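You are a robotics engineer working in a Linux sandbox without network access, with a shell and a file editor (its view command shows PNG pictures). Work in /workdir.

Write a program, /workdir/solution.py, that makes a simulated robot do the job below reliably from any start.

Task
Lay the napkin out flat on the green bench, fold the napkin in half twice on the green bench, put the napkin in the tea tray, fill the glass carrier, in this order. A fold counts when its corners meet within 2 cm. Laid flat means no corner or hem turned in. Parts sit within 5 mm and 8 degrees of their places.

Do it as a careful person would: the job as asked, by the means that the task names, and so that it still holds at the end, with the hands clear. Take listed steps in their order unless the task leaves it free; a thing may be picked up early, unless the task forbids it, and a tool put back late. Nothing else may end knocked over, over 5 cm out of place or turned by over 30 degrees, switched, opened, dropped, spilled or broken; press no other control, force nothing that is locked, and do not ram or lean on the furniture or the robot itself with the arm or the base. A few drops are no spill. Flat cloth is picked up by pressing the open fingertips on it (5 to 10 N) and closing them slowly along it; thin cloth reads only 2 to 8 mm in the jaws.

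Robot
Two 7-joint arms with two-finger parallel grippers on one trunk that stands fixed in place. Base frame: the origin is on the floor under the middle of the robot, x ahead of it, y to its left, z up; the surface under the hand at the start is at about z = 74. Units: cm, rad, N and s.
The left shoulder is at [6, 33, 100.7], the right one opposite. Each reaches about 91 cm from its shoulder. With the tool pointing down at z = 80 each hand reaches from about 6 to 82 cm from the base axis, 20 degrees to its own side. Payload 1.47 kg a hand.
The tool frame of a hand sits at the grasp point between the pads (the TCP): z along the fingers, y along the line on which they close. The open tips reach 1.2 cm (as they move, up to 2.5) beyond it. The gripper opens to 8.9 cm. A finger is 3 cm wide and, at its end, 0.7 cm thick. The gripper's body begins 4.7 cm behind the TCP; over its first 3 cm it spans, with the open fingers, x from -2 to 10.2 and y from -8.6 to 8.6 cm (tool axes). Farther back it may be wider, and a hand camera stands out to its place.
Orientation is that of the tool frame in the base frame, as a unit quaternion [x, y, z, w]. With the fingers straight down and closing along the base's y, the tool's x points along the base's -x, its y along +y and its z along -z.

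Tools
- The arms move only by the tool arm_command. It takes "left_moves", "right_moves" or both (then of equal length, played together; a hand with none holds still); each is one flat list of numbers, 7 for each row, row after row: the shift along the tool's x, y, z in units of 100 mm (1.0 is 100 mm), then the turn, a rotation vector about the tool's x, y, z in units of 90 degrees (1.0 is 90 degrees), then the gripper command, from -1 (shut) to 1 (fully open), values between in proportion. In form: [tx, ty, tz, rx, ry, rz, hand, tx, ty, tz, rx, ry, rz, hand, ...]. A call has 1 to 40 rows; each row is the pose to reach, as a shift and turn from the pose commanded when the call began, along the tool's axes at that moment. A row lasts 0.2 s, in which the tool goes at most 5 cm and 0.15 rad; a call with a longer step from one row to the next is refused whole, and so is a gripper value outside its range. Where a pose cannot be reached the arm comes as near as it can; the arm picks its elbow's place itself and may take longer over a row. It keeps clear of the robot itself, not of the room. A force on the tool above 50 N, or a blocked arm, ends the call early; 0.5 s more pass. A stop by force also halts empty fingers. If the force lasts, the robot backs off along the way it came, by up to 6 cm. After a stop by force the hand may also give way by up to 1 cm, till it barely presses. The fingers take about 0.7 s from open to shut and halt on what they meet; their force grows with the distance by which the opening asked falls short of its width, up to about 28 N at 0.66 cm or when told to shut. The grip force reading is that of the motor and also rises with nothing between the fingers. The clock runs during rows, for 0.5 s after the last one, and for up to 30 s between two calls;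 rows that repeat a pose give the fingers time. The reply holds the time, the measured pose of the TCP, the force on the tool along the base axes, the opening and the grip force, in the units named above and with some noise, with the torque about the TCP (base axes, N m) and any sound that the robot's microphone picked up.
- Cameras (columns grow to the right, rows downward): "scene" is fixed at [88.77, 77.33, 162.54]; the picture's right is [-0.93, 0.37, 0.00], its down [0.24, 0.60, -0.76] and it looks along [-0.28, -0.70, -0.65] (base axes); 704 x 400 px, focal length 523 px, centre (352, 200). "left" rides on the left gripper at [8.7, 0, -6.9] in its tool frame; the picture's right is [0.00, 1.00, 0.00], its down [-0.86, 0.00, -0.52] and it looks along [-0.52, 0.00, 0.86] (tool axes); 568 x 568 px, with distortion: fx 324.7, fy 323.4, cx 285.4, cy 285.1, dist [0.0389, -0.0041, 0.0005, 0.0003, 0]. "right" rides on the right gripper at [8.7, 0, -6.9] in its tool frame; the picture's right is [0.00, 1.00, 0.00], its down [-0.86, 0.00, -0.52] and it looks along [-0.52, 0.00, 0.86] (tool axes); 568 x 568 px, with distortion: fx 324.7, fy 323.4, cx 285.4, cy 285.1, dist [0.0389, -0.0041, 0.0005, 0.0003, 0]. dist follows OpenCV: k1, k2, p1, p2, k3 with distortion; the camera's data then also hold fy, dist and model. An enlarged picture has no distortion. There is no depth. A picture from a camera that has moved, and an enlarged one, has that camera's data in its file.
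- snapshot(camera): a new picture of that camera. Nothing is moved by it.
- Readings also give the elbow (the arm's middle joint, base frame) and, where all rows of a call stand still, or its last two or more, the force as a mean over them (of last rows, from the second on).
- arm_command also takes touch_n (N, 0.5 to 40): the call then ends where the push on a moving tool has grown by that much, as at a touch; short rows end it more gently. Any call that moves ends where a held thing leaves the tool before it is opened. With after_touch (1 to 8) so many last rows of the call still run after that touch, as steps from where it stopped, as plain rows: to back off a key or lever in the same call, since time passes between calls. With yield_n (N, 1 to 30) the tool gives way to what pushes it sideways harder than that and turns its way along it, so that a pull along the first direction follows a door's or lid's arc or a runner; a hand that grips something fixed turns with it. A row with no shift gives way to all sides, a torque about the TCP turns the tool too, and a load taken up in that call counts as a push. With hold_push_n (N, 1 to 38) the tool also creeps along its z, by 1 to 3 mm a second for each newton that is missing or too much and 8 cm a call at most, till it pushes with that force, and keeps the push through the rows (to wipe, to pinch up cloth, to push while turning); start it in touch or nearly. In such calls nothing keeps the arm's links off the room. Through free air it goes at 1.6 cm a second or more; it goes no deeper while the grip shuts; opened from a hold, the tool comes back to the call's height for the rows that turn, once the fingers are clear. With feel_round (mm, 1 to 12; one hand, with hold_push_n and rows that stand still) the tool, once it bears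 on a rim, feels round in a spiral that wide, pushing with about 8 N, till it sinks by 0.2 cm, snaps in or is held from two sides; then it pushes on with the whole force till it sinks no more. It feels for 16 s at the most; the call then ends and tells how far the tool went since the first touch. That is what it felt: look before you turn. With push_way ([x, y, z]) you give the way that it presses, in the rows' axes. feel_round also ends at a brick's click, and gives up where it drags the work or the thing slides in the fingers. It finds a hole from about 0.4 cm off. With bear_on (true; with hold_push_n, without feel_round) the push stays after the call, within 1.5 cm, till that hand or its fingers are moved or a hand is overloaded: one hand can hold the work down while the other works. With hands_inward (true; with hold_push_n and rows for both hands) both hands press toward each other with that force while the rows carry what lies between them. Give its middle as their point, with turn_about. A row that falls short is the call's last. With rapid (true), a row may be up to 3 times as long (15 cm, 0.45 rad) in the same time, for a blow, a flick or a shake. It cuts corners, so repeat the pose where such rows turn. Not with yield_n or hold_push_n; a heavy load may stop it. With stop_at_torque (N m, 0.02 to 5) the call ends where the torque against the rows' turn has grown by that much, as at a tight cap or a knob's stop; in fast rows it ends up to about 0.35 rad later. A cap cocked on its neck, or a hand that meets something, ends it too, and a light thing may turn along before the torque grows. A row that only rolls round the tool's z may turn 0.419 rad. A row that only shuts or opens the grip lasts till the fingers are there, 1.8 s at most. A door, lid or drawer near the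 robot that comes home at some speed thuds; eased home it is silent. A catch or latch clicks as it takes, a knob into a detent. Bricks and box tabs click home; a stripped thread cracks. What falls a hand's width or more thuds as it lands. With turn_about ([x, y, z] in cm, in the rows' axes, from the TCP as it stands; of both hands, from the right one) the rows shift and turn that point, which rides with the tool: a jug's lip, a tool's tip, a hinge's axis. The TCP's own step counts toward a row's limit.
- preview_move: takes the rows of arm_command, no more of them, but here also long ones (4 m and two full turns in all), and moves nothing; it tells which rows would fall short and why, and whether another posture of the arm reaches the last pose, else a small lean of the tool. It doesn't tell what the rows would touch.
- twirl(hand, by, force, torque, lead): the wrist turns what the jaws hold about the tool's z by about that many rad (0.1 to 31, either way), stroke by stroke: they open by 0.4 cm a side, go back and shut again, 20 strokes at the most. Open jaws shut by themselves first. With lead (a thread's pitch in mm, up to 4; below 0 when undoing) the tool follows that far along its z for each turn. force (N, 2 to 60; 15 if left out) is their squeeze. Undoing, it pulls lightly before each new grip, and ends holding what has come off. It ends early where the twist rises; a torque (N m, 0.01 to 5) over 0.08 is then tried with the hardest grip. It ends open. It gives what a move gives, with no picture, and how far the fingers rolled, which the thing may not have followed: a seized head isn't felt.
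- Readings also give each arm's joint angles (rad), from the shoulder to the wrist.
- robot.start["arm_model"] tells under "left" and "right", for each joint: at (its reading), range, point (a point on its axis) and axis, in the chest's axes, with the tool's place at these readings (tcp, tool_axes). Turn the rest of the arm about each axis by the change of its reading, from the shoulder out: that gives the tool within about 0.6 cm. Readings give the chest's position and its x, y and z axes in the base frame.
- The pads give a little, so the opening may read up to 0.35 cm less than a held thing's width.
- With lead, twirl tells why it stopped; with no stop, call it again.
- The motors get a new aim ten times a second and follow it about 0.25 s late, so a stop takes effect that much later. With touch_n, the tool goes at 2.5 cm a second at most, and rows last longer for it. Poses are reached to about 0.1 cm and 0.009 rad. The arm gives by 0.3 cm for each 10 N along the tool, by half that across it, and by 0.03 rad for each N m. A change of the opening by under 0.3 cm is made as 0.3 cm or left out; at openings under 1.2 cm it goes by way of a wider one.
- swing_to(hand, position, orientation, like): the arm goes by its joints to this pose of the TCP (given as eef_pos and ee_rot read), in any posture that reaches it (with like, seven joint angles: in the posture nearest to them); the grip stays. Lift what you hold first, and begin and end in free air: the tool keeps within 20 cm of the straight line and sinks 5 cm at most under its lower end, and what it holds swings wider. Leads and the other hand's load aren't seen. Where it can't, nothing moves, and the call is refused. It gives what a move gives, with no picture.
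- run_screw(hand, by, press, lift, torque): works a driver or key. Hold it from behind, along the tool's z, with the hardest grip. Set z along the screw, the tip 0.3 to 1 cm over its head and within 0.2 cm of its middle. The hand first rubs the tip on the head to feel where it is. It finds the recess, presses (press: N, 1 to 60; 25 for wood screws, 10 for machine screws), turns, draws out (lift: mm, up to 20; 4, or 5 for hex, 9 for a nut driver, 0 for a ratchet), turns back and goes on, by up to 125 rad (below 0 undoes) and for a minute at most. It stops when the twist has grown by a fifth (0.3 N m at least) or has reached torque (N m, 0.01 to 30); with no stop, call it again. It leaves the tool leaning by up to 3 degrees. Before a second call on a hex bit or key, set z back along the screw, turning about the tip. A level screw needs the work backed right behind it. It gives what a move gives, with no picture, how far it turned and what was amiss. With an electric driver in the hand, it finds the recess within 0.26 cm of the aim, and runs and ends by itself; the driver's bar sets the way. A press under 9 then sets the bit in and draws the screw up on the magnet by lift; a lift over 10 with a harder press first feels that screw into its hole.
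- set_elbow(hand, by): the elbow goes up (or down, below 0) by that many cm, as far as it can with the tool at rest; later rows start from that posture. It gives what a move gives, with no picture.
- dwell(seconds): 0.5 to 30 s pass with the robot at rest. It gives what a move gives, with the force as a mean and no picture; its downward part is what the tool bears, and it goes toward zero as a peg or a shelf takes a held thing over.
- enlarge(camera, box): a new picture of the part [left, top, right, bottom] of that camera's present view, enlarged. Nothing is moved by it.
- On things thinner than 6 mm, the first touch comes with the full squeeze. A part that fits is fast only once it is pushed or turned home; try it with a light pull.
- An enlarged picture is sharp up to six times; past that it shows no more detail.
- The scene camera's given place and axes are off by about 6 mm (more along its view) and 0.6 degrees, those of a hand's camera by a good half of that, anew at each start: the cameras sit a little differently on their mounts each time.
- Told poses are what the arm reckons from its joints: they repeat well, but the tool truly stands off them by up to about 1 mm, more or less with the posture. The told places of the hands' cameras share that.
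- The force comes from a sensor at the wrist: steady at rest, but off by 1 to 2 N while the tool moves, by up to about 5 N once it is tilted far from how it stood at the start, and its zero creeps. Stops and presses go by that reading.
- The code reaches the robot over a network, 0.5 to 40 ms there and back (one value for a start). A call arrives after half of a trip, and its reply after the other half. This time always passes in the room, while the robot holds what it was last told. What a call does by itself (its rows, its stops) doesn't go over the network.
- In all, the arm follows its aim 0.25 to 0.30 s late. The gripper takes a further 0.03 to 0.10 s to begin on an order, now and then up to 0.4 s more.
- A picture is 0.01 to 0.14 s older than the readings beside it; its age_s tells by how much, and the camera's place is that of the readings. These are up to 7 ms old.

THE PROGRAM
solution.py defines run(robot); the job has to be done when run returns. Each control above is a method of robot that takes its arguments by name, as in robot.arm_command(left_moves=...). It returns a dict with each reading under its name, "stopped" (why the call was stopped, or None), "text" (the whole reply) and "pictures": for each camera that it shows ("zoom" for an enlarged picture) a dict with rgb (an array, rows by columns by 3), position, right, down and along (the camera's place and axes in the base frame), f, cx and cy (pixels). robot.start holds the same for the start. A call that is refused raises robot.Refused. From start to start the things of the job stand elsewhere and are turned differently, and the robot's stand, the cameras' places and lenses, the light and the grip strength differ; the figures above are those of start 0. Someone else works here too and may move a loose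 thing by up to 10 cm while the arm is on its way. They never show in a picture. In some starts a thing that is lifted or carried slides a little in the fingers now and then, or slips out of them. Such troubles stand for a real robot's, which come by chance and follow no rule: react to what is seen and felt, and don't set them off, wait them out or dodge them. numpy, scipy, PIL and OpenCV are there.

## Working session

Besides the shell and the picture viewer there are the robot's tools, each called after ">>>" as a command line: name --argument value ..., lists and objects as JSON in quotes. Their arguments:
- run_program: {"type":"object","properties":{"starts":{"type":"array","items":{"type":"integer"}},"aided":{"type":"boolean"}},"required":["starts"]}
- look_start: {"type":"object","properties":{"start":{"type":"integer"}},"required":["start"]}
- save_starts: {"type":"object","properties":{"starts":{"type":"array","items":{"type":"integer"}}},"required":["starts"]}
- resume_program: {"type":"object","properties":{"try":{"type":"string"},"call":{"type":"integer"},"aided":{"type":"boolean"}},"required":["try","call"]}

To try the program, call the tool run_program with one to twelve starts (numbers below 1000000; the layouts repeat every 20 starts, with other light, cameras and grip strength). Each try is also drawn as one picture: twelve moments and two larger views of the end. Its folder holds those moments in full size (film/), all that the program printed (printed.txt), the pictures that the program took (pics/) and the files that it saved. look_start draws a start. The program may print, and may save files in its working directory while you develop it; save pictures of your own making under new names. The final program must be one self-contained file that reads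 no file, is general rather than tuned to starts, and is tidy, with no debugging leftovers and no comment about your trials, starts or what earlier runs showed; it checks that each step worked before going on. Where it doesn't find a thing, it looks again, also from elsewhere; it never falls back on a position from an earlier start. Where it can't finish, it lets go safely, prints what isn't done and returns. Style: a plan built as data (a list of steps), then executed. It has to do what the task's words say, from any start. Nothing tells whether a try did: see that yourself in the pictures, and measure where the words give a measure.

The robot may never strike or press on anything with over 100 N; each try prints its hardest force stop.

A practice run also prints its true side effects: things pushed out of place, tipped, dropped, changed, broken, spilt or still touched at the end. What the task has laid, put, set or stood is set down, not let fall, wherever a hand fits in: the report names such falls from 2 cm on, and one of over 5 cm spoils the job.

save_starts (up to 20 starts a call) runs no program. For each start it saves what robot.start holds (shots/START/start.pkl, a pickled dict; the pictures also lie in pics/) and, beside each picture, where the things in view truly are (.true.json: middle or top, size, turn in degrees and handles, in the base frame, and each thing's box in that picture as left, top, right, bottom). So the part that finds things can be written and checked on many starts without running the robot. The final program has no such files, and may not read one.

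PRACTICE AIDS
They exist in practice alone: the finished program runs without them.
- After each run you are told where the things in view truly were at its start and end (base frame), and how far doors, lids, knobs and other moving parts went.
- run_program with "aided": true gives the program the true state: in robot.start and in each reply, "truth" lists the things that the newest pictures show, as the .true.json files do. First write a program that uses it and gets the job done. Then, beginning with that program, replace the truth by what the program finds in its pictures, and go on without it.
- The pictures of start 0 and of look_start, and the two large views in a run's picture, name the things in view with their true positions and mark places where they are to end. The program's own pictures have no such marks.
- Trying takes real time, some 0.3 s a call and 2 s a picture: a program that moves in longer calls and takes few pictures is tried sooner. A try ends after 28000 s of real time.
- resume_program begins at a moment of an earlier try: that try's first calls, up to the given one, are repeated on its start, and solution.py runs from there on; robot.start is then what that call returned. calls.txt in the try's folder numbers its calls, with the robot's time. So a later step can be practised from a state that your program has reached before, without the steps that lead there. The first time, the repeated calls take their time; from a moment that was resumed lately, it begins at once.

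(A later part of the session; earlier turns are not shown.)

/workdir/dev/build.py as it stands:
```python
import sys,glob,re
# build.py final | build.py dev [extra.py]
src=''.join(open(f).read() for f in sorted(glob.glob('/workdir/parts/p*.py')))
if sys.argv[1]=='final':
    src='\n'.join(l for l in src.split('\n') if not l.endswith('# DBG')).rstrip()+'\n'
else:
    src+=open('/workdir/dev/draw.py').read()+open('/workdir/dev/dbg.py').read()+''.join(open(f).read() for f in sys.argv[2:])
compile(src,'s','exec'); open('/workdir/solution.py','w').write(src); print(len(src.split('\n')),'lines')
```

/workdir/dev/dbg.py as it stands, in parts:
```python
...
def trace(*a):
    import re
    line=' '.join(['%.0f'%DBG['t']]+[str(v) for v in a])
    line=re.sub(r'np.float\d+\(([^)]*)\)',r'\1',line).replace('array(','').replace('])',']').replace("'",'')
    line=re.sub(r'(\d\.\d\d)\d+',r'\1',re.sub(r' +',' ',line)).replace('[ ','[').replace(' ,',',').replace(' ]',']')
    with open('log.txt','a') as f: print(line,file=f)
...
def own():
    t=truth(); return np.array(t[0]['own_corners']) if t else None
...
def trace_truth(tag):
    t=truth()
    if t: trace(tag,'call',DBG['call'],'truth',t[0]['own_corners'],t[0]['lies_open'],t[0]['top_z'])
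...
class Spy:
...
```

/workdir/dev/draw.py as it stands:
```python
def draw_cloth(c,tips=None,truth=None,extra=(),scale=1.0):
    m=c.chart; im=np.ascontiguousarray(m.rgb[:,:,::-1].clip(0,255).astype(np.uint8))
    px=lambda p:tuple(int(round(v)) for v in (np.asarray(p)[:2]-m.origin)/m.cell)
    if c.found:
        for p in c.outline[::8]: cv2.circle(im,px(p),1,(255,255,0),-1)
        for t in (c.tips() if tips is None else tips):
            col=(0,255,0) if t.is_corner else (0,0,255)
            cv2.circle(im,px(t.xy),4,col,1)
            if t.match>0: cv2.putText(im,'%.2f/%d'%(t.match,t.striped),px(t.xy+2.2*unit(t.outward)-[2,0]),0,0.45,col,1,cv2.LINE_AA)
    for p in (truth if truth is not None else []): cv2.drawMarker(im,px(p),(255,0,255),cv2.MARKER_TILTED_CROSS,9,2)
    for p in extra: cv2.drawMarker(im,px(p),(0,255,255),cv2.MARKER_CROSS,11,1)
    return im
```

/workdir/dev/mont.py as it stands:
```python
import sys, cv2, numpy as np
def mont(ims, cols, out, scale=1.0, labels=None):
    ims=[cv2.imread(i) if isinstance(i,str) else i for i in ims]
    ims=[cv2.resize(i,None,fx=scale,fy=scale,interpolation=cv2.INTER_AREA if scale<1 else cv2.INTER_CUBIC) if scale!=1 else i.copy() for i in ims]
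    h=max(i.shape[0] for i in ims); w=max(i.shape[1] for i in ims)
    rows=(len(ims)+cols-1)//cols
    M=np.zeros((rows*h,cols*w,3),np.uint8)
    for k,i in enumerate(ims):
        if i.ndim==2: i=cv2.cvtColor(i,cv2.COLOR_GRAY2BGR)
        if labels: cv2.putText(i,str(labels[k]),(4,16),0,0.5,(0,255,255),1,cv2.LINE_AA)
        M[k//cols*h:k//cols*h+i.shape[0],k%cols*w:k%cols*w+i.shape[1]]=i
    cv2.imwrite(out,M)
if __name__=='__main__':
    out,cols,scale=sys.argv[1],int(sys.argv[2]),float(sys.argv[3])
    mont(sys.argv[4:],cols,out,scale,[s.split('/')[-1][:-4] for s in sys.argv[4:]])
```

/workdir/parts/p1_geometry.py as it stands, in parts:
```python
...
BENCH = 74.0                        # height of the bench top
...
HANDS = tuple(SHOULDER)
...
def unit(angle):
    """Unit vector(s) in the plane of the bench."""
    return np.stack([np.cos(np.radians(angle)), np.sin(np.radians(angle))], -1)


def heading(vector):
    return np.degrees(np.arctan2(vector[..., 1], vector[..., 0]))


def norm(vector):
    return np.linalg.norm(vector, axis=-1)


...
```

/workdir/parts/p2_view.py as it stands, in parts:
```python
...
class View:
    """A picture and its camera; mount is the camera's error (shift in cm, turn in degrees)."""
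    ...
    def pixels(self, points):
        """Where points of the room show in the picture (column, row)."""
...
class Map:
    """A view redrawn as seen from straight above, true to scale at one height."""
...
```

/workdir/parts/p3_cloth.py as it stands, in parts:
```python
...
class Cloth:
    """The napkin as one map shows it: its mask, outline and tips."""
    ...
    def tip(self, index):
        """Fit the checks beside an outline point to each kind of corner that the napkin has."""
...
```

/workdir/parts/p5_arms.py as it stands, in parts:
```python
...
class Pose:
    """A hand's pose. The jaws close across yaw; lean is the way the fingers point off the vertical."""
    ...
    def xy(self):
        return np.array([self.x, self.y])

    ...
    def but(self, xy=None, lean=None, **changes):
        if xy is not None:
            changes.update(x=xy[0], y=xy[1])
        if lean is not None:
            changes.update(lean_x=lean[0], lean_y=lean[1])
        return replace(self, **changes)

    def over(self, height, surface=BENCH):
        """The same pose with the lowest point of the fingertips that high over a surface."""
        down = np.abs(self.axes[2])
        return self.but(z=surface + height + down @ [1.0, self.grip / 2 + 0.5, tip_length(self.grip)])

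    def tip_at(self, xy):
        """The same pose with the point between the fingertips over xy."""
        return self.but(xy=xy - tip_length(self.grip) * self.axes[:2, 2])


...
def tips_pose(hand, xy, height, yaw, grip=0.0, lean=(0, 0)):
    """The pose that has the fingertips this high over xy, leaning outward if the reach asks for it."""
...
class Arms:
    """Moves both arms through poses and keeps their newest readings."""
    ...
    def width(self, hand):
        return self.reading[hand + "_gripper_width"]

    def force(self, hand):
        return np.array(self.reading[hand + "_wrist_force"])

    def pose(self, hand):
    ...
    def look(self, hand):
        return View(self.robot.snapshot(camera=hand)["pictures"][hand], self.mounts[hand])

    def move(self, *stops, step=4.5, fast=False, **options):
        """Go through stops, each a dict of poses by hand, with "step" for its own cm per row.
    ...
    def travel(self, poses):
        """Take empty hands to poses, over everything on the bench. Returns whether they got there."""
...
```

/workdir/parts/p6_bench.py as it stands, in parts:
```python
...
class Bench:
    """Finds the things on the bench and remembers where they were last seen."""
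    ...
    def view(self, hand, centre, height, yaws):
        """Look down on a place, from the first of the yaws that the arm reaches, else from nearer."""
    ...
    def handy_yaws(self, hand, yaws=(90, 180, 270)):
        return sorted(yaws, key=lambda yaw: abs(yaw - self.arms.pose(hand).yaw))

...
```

```bash
cd /workdir && cat > dev/xm.py <<'E'
import os
EXP={}
ZOOMS=[]
def sheet(cols=4,w=380):
    ims=[cv2.resize(i,(w,w),interpolation=cv2.INTER_AREA) for i in ZOOMS]; ims+=[np.zeros_like(ims[0])]*(-len(ims)%cols)
    cv2.imwrite('zooms.jpg',np.vstack([np.hstack(ims[i:i+cols]) for i in range(0,len(ims),cols)]))
def label(im,tag):
    cv2.putText(im,tag,(3,18),0,0.7,(0,255,255),2,cv2.LINE_AA); ZOOMS.append(im)
def pic(arms,h,xy,tag,half=9):
    c=Cloth(Map(arms.look(h),np.array(xy[:2]),half,BENCH+0.2,cell=half/250)); label(draw_cloth(c,truth=own()),tag)
def scene(robot,tag,xy=(50,-25,82),w=75):
    v=View(robot.snapshot(camera='scene')['pictures']['scene']); u,t=v.pixels(np.array(xy,float)).astype(int)
    im=v.picture['rgb'][max(t-w,0):t+w,u-w:u+w,::-1]; label(cv2.resize(im,(500,500),interpolation=cv2.INTER_CUBIC),tag)
def top(arms,xy,tag,half=22,height=36):
    b=Bench(arms); b.napkin=np.array(xy[:2]); v=b.view('right',np.array(xy[:2]),height,b.handy_yaws('right'))
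    c=Cloth(Map(v,np.array(xy[:2]),half,BENCH+0.2,cell=half/250)); label(draw_cloth(c,truth=own()),tag); trace_truth(tag)
def pinch(arms,spots,opening,push=7,rows=8):
    poses={h:Pose(0,0,0,yaw,*(lean*unit(yaw)),opening).over(0).tip_at(np.array(xy[:2])) for h,(xy,yaw,lean) in spots.items()}
    arms.travel({h:p.over(4) for h,p in poses.items()})
    arms.move({h:p.over(1.2) for h,p in poses.items()},{**{h:p.over(0) for h,p in poses.items()},'step':.5})
    d={h:arms.pose(h) for h in poses}
    arms.move({**d,'rows':3},{**{h:p.but(grip=0.0) for h,p in d.items()},'rows':rows},hold_push_n=push)
    w=[arms.width(h) for h in d]
    arms.move({h:p.but(grip=0.0).over(2.5) for h,p in d.items()},step=1.5)
    trace('pinch',opening,push,w,[arms.width(h) for h in d])
    return all(arms.width(h)>0.07 for h in d)
def iron(arms,hands,opening,push=4,rows=6):
    arms.move({**{h:arms.pose(h).over(0.1) for h in hands},'step':.8})
    d={h:arms.pose(h) for h in hands}
    arms.move({**d,'rows':2},{**{h:p.but(grip=opening) for h,p in d.items()},'rows':rows},hold_push_n=push)
    trace('iron',[(arms.pose(h).z,arms.force(h)) for h in hands])
    arms.move({h:arms.pose(h).over(4) for h in hands},step=2)
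def lay_over(arms,line,yaws,top,end,drop,lean=25):
    way=(end-top)/norm(end-top)
    def poses(mid,height,l): return {h:tips_pose(h,mid+o,height,yaws[h],0.0,-l*way) for h,o in line.items()}
    arms.move(*[{**poses(top+(end-top)*s,0.5+(drop-0.5)*(1-s**1.3),lean*s),'step':2.0} for s in np.linspace(0,1,8)])
    now={h:tips_pose(h,arms.pose(h).tip[:2],0.35,yaws[h],2.5,-lean*way) for h in line}
    away={h:p.but(xy=p.xy+2.0*way,z=p.z+2.0) for h,p in now.items()}
    arms.move({**now,'rows':3},{**away,'step':1.0},{h:p.but(z=p.z+5) for h,p in away.items()})
E
cat > dev/x4.py <<'E'
def run(robot):
    robot=Spy(robot); arms=Arms(robot); robot.snapshot(camera='right'); trace_truth('start')
    C=own()[:,:2]; top(arms,C.mean(0),'start')
    # corner pinches, closing along the far hem
    u=(C[0]-C[3])/norm(C[0]-C[3]); a=heading(u); n=unit(a+90)
    spots={'left':(C[0]-3.35*u+1.6*n,a+90,0),'right':(C[3]+3.35*u+1.6*n,a+90,0)}
    spots['left']=(spots['left'][0],a+90,-14)
    pinch(arms,spots,5.0)
    arms.move({h:arms.pose(h).over(7).but(xy=arms.pose(h).xy+1.5*n) for h in HANDS},step=2); pic(arms,'right',C[3]+4*u,'held',12); trace_truth('held')
    arms.move({h:arms.pose(h).over(1).but(xy=arms.pose(h).xy-1.5*n) for h in HANDS},step=2)
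    iron(arms,HANDS,5.6)
    pic(arms,'right',C[3]+2*u,'ironed r'); pic(arms,'left',C[0]-2*u,'ironed l'); trace_truth('ironed')
    C=own()[:,:2]; L=(C[0]+C[1])/2; R=(C[2]+C[3])/2; u=(L-R)/norm(L-R); a=heading(u)
    ok=pinch(arms,{'left':(L-2.5*u,a,0),'right':(R+2.5*u,a+180,0)},5.4)
    line={'left':13.8*unit(90),'right':-13.8*unit(90)}; yaws={'left':90,'right':270}; mid=(L+R)/2
    arms.move({h:tips_pose(h,mid+o,12,yaws[h]) for h,o in line.items()},{h:tips_pose(h,mid+(13,0)+o,19,yaws[h]) for h,o in line.items()},step=3)
    scene(robot,'hung'); trace_truth('hung')
    lay_over(arms,line,yaws,mid+(13,0),mid-(8,0),19)
    top(arms,mid,'fold1')
    C=own()[:,:2]; L=(C[0]+C[1])/2; R=(C[2]+C[3])/2; u=(L-R)/norm(L-R); a=heading(u); mid=(L+R)/2+8.2*unit(a+90)
    pinch(arms,{'right':(mid,a+90,0)},7.0,push=9)
    arms.move({'right':tips_pose('right',mid,10,180)},step=2); scene(robot,'half up'); trace_truth('half')
    arms.move({'right':tips_pose('right',mid+(0,10),20,180)},step=3); scene(robot,'hung'); trace_truth('hung'); pic(arms,'right',mid+(0,10),'hung',20)
    lay_over(arms,{'right':np.zeros(2)},{'right':180},mid+(0,10),mid-(0,11),20)
    top(arms,mid,'fold2',16,28)
    sheet()
E
python3 dev/build.py dev dev/xm.py dev/x4.py
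```

```text
1202 lines
```

>>> resume_program --try "013_start4" --call 84 --aided true

```text
start 4: the program ran to its end; ended at 224 s after 41 calls; force stops 0; side effects: none; picture: runs/018_start4/film.png
truly, at the start (base frame, cm): napkin middle [47.0, -25.0, 76.1], its own corners [[48.4, -23.6, 74.1], [37.5, -30.2, 74.6], [41.4, -22.6, 75.2], [48.2, -27.6, 78.9]], 17% lying open; green bench top [64.8, -24.8, 74.0], turned -90.0 degrees; tea tray top [48.7, -57.6, 74.4], turned -96.0 degrees; glass carrier middle [56.2, 4.8, 80.7], turned -124.0 degrees; chai glass middle [30.8, -2.6, 78.0], turned -102.0 degrees; chai glass middle [33.7, 9.2, 78.0], turned -56.0 degrees; chai glass middle [40.4, 0.6, 78.0], turned -94.0 degrees; chai glass middle [42.4, 9.8, 78.0], turned -95.0 degrees; tea tray middle [48.7, -57.6, 75.1], turned -96.0 degrees
truly, at the end (base frame, cm): napkin middle [47.3, -32.8, 74.6], its own corners [[54.1, -23.3, 74.8], [53.1, -24.4, 74.7], [55.0, -24.7, 75.2], [55.4, -26.5, 74.8]], 25% lying open; green bench top [64.8, -24.8, 74.0], turned -90.0 degrees; tea tray top [48.7, -57.6, 74.4], turned -96.0 degrees; glass carrier middle [56.2, 4.8, 80.7], turned -124.0 degrees; chai glass middle [30.8, -2.6, 78.0], turned -102.0 degrees; chai glass middle [33.7, 9.2, 78.0], turned -56.0 degrees; chai glass middle [40.4, 0.6, 78.0], turned -94.0 degrees; chai glass middle [42.4, 9.8, 78.0], turned -95.0 degrees; tea tray middle [48.7, -57.6, 75.1], turned -96.0 degrees
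```

```bash
cd /workdir; cat runs/018_start4/log.txt | cut -c1-220
```

```text
148 start call 1 truth [[66.6, -9.5, 74.1], [33.2, -8.3, 74.1], [32.8, -40.1, 76.1], [64.5, -42.9, 74.1]] 0.97 76.1
149 start call 3 truth [[66.6, -9.5, 74.1], [33.2, -8.3, 74.1], [32.8, -40.1, 76.1], [64.5, -42.9, 74.1]] 0.97 76.1
163 pinch 5.0 7 [0.64, 0.21] [0.6, 0.21]
164 held call 9 truth [[65.4, -13.0, 79.7], [34.2, -8.6, 74.1], [33.0, -40.8, 75.5], [63.2, -39.4, 79.6]] 0.87 82.4
170 iron [(76.52, [-0.6, 0.4, 2.]), (76.31, [0.2, -0.3, 2.4])]
172 ironed call 15 truth [[67.8, -10.9, 74.1], [34.1, -8.6, 74.1], [32.9, -40.7, 75.4], [65.4, -41.6, 74.1]] 0.95 75.4
184 pinch 5.4 7 [0.21, 0.21] [0.21, 0.21]
186 hung call 22 truth [[63.7, -8.7, 79.4], [60.4, -9.3, 79.9], [60.6, -41.1, 78.8], [62.6, -40.2, 77.9]] 0.09 95.9
198 fold1 call 27 truth [[55.5, -9.6, 74.4], [54.8, -11.2, 74.1], [54.3, -42.9, 74.1], [56.4, -41.7, 74.2]] 0.49 75.9
212 pinch 7.0 9 [0.32] [0.32]
214 half call 33 truth [[55.1, -20.7, 74.1], [54.6, -21.3, 74.1], [56.0, -33.1, 74.1], [56.2, -31.7, 74.1]] 0.2 87.0
215 hung call 35 truth [[53.4, -12.8, 80.5], [52.6, -14.4, 80.7], [54.0, -14.2, 79.6], [55.0, -14.7, 81.2]] 0.06 97.0
224 fold2 call 41 truth [[54.1, -23.3, 74.8], [53.1, -24.4, 74.7], [55.0, -24.7, 75.2], [55.4, -26.5, 74.8]] 0.25 78.5
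```

View /workdir/runs/018_start4/zooms.jpg

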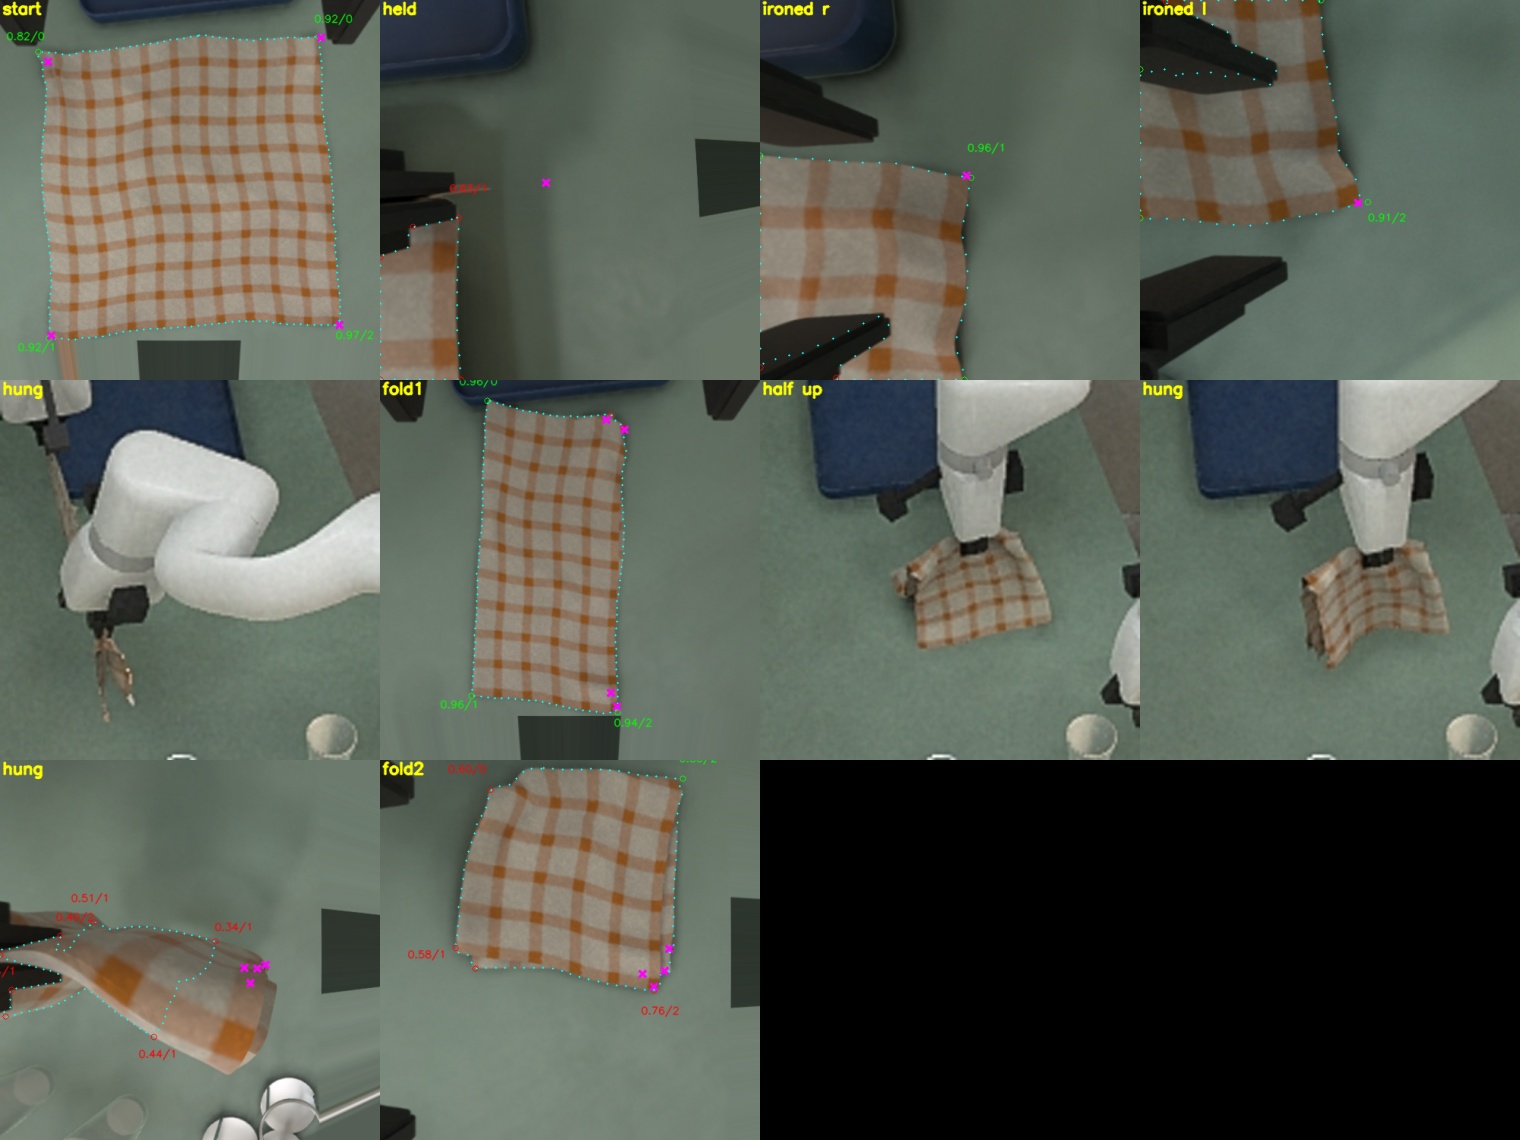

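```bash
cd /workdir && python3 dev/mont.py viz/a.jpg 3 1.0 runs/013_start4/d02_aim.jpg runs/013_start0/d02_aim.jpg runs/017_start1/d02_aim.jpg runs/013_start4/d01_top.jpg runs/017_start1/d01_top.jpg runs/013_start4/pics/$(ls runs/013_start4/pics | grep right.png | sed -n 6p); cat runs/018_start4/moves.txt | cut -c1-250 | head -24
```

```text
2 148.7 real 3 r [ 49.3 -31.6 101.  269.9   0.1  16.5] w8.88 F[-0.4, -0.3, -0.1] J[ 29  -9 -34 119  12  70 -98] 
4 152.0 real 8 l [ 64.4 -12.6  80.5 176.7  14.2  -0.6] w4.97 F[-0.8, -0.3, 0.2] J[ 51  60 -21  58  11  52  33] r [ 63.1 -39.4  80.4 176.6   0.   -0. ] w5.04 F[0.1, 0.0, 0.1] J[ 22  36 -33 101  25  50 -19] 
5 153.3 real 11 l [ 64.2 -12.7  76.6 176.7  13.7  -1. ] w4.97 F[-0.6, -0.5, 1.2] J[ 51  63 -20  58  12  49  33] r [ 63.1 -39.4  76.4 176.6   0.   -0. ] w5.04 F[-0.3, -0.2, 1.1] J[ 22  41 -32 102  29  46 -21] 
6 162.1 real 38 l [ 64.4 -12.9  76.8 176.2  14.   -1.3] w0.64 F[-1.4, -1.2, 7.2] J[ 50  64 -19  57  12  49  33] r [ 63.3 -39.3  76.6 176.4   0.5  -0. ] w0.21 F[0.7, 0.7, 6.7] J[ 22  41 -32 101  29  46 -21] 
7 163.1 real 42 l [ 64.  -12.6  78.5 176.7  13.4  -1.1] w0.6 F[-0.3, -2.7, -0.1] J[ 51  61 -19  59  11  51  33] r [ 62.9 -39.3  78.4 176.8  -0.8   0.1] w0.21 F[0.0, 2.8, 0.0] J[ 22  39 -33 101  27  49 -20] 
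8 164.2 real 47 l [ 62.6 -12.4  83.8 176.7  13.5  -0.9] w0.6 F[-1.1, -2.4, 0.1] J[ 53  54 -21  64  10  54  34] r [ 61.4 -39.1  83.5 176.7  -0.8   0.1] w0.21 F[0.1, 2.7, 0.1] J[ 25  31 -36 104  23  53 -18] 
10 165.8 real 53 l [ 64.1 -12.6  77.8 176.8  13.5  -0.7] w0.64 F[-0.9, -3.1, 0.3] J[ 51  62 -19  59  11  50  34] r [ 63.  -39.3  77.7 176.8  -0.7   0.1] w0.21 F[0.3, 3.1, 0.4] J[ 21  39 -32 101  27  48 -20] 
11 166.7 real 56 l [ 64.1 -12.6  76.8 176.7  13.5  -0.9] w0.64 F[-0.9, -2.0, 2.0] J[ 50  63 -19  59  11  49  34] r [ 63.  -39.4  76.6 176.7  -0.7   0. ] w0.21 F[0.0, 2.7, 0.3] J[ 21  40 -31 101  27  47 -20] 
12 170.1 real 67 l [ 64.2 -12.5  76.5 177.   13.4  -0.6] w5.57 F[-0.6, 0.4, 2.0] J[ 50  63 -19  58  11  50  34] r [ 63.  -39.5  76.3 176.7  -0.2   0.1] w5.57 F[0.2, -0.3, 2.4] J[ 20  40 -31 102  28  46 -21] 
13 171.8 real 69 l [ 64.2 -12.5  80.2 177.   13.4  -0.5] w5.57 F[-0.6, 0.2, -0.3] J[ 50  60 -19  58  10  53  34] r [ 63.  -39.4  80.1 176.8  -0.3   0. ] w5.57 F[-0.2, 0.0, 0.0] J[ 22  36 -33 101  25  50 -19] 
16 173.8 real 74 l [ 64.2 -12.4  94.  177.   18.   -4.4] w5.57 F[-0.4, -0.1, -0.1] J[ 52  47 -20  62   8  57  33] r [ 63.1 -39.5  93.9 176.7  -0.3   0. ] w5.52 F[0.1, -0.1, 0.1] J[ 23  26 -36  93  16  67 -14] 
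17 176.9 real 76 l [ 50.9 -12.3  80.3  86.5   0.4  -0.1] w5.57 F[-0.4, -0.1, -0.3] J[ 46  43  -1  83   1  54 -48] r [ 49.2 -38.7  80.3 266.7  -0.2   0. ] w5.57 F[0.2, 0.1, 0.0] J[  25   12  -32  135   10   36 -102] 
18 179.2 real 81 l [ 50.8 -12.2  76.4  87.    0.    0. ] w5.24 F[-0.7, -0.2, 1.7] J[ 46  46  -1  84   1  50 -48] r [ 49.3 -38.6  76.3 266.6  -0.1  -0.1] w5.45 F[0.2, 0.2, 0.6] J[  22   18  -28  135   17   30 -106] 
19 182.7 real 93 l [ 51.  -12.3  76.6  86.8   0.2   0.1] w0.21 F[-0.2, -0.1, 6.4] J[ 46  47  -1  83   0  50 -48] r [ 49.4 -38.6  76.6 266.7   0.3   0.2] w0.21 F[-0.3, 1.0, 6.0] J[  22   18  -28  135   17   30 -107] 
20 183.7 real 97 l [ 50.6 -12.1  78.4  86.8  -0.2   0.2] w0.21 F[-0.9, -2.2, 0.1] J[ 45  44   0  84   0  52 -48] r [ 49.2 -38.6  78.7 266.8  -0.3  -0.2] w0.21 F[0.3, 1.9, 0.0] J[  24   14  -30  136   12   33 -103] 
21 186.2 real 106 l [ 62.4 -11.5  95.9  89.9  10.8  -9.2] w0.21 F[-0.5, -7.2, -0.6] J[ 38  41   0  63   1  61 -52] r [ 63.2 -38.8  95.6 270.    0.    0.3] w0.21 F[-0.3, 6.8, 0.3] J[  20   24  -32   92   13   69 -104] 
23 190.8 real 142 l [ 41.1 -12.   77.2  89.8  25.3  -0.4] w0.21 F[-0.3, -10.0, -0.6] J[ 73  31 -18 117 -32  23  -3] r [ 40.9 -39.3  77.  270.6  24.9   0.5] w0.21 F[-0.2, 10.2, 0.5] J[  97  -11 -108  170   14  -18 -118] 
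24 194.7 real 162 l [ 39.2 -11.4  83.9  90.5  24.6   0.9] w2.44 F[-0.3, -0.3, -0.3] J[ 74  20 -16 119 -30  33  -6] r [ 38.9 -39.7  84.5 269.4  25.   -0.9] w2.48 F[0.1, -0.1, 0.3] J[ -10  -24    4  173   30    7 -125] 
25 195.7 real 163 l [ 39.2 -11.4  94.   90.3  24.7   0.9] w2.44 F[-0.9, 0.0, -0.7] J[ 73  10 -13 114 -27  47 -13] r [ 38.8 -39.7  94.  269.3  25.1  -1. ] w2.48 F[-0.5, -0.4, 0.2] J[ -21  -44    9  167   19   34 -117] 
26 197.6 real 165 l [ 38.   10.5 102.   90.6   0.2  -0.2] w2.44 F[0.0, 0.3, 0.2] J[ 65 -19 -26 125  -9  72 -47] r [ 50.1 -32.  101.  269.9  -0.1  15.8] w8.83 F[-0.2, -0.1, 0.1] J[ -19   -6   12  117   18   72 -103] 
28 200.2 real 172 r [ 47.  -26.3  79.9 180.3  -0.1   0.1] w6.97 F[0.0, 0.4, -0.2] J[-23   8  31 140  -8  33  15] 
29 201.6 real 177 r [ 47.2 -26.4  76.  180.2   0.1   0. ] w6.99 F[-0.5, 0.2, 3.5] J[-20  15  27 140 -16  27  20] 
30 210.5 real 236 r [ 47.3 -26.4  76.6 180.3   0.5   0.3] w0.32 F[-0.2, 1.5, 8.4] J[-21  14  28 140 -14  28  19] 
31 212.3 real 249 r [ 47.  -26.5  78.6 180.3  -0.3  -0.1] w0.32 F[0.3, 0.0, -0.3] J[-21  11  30 140 -10  32  16] 
```

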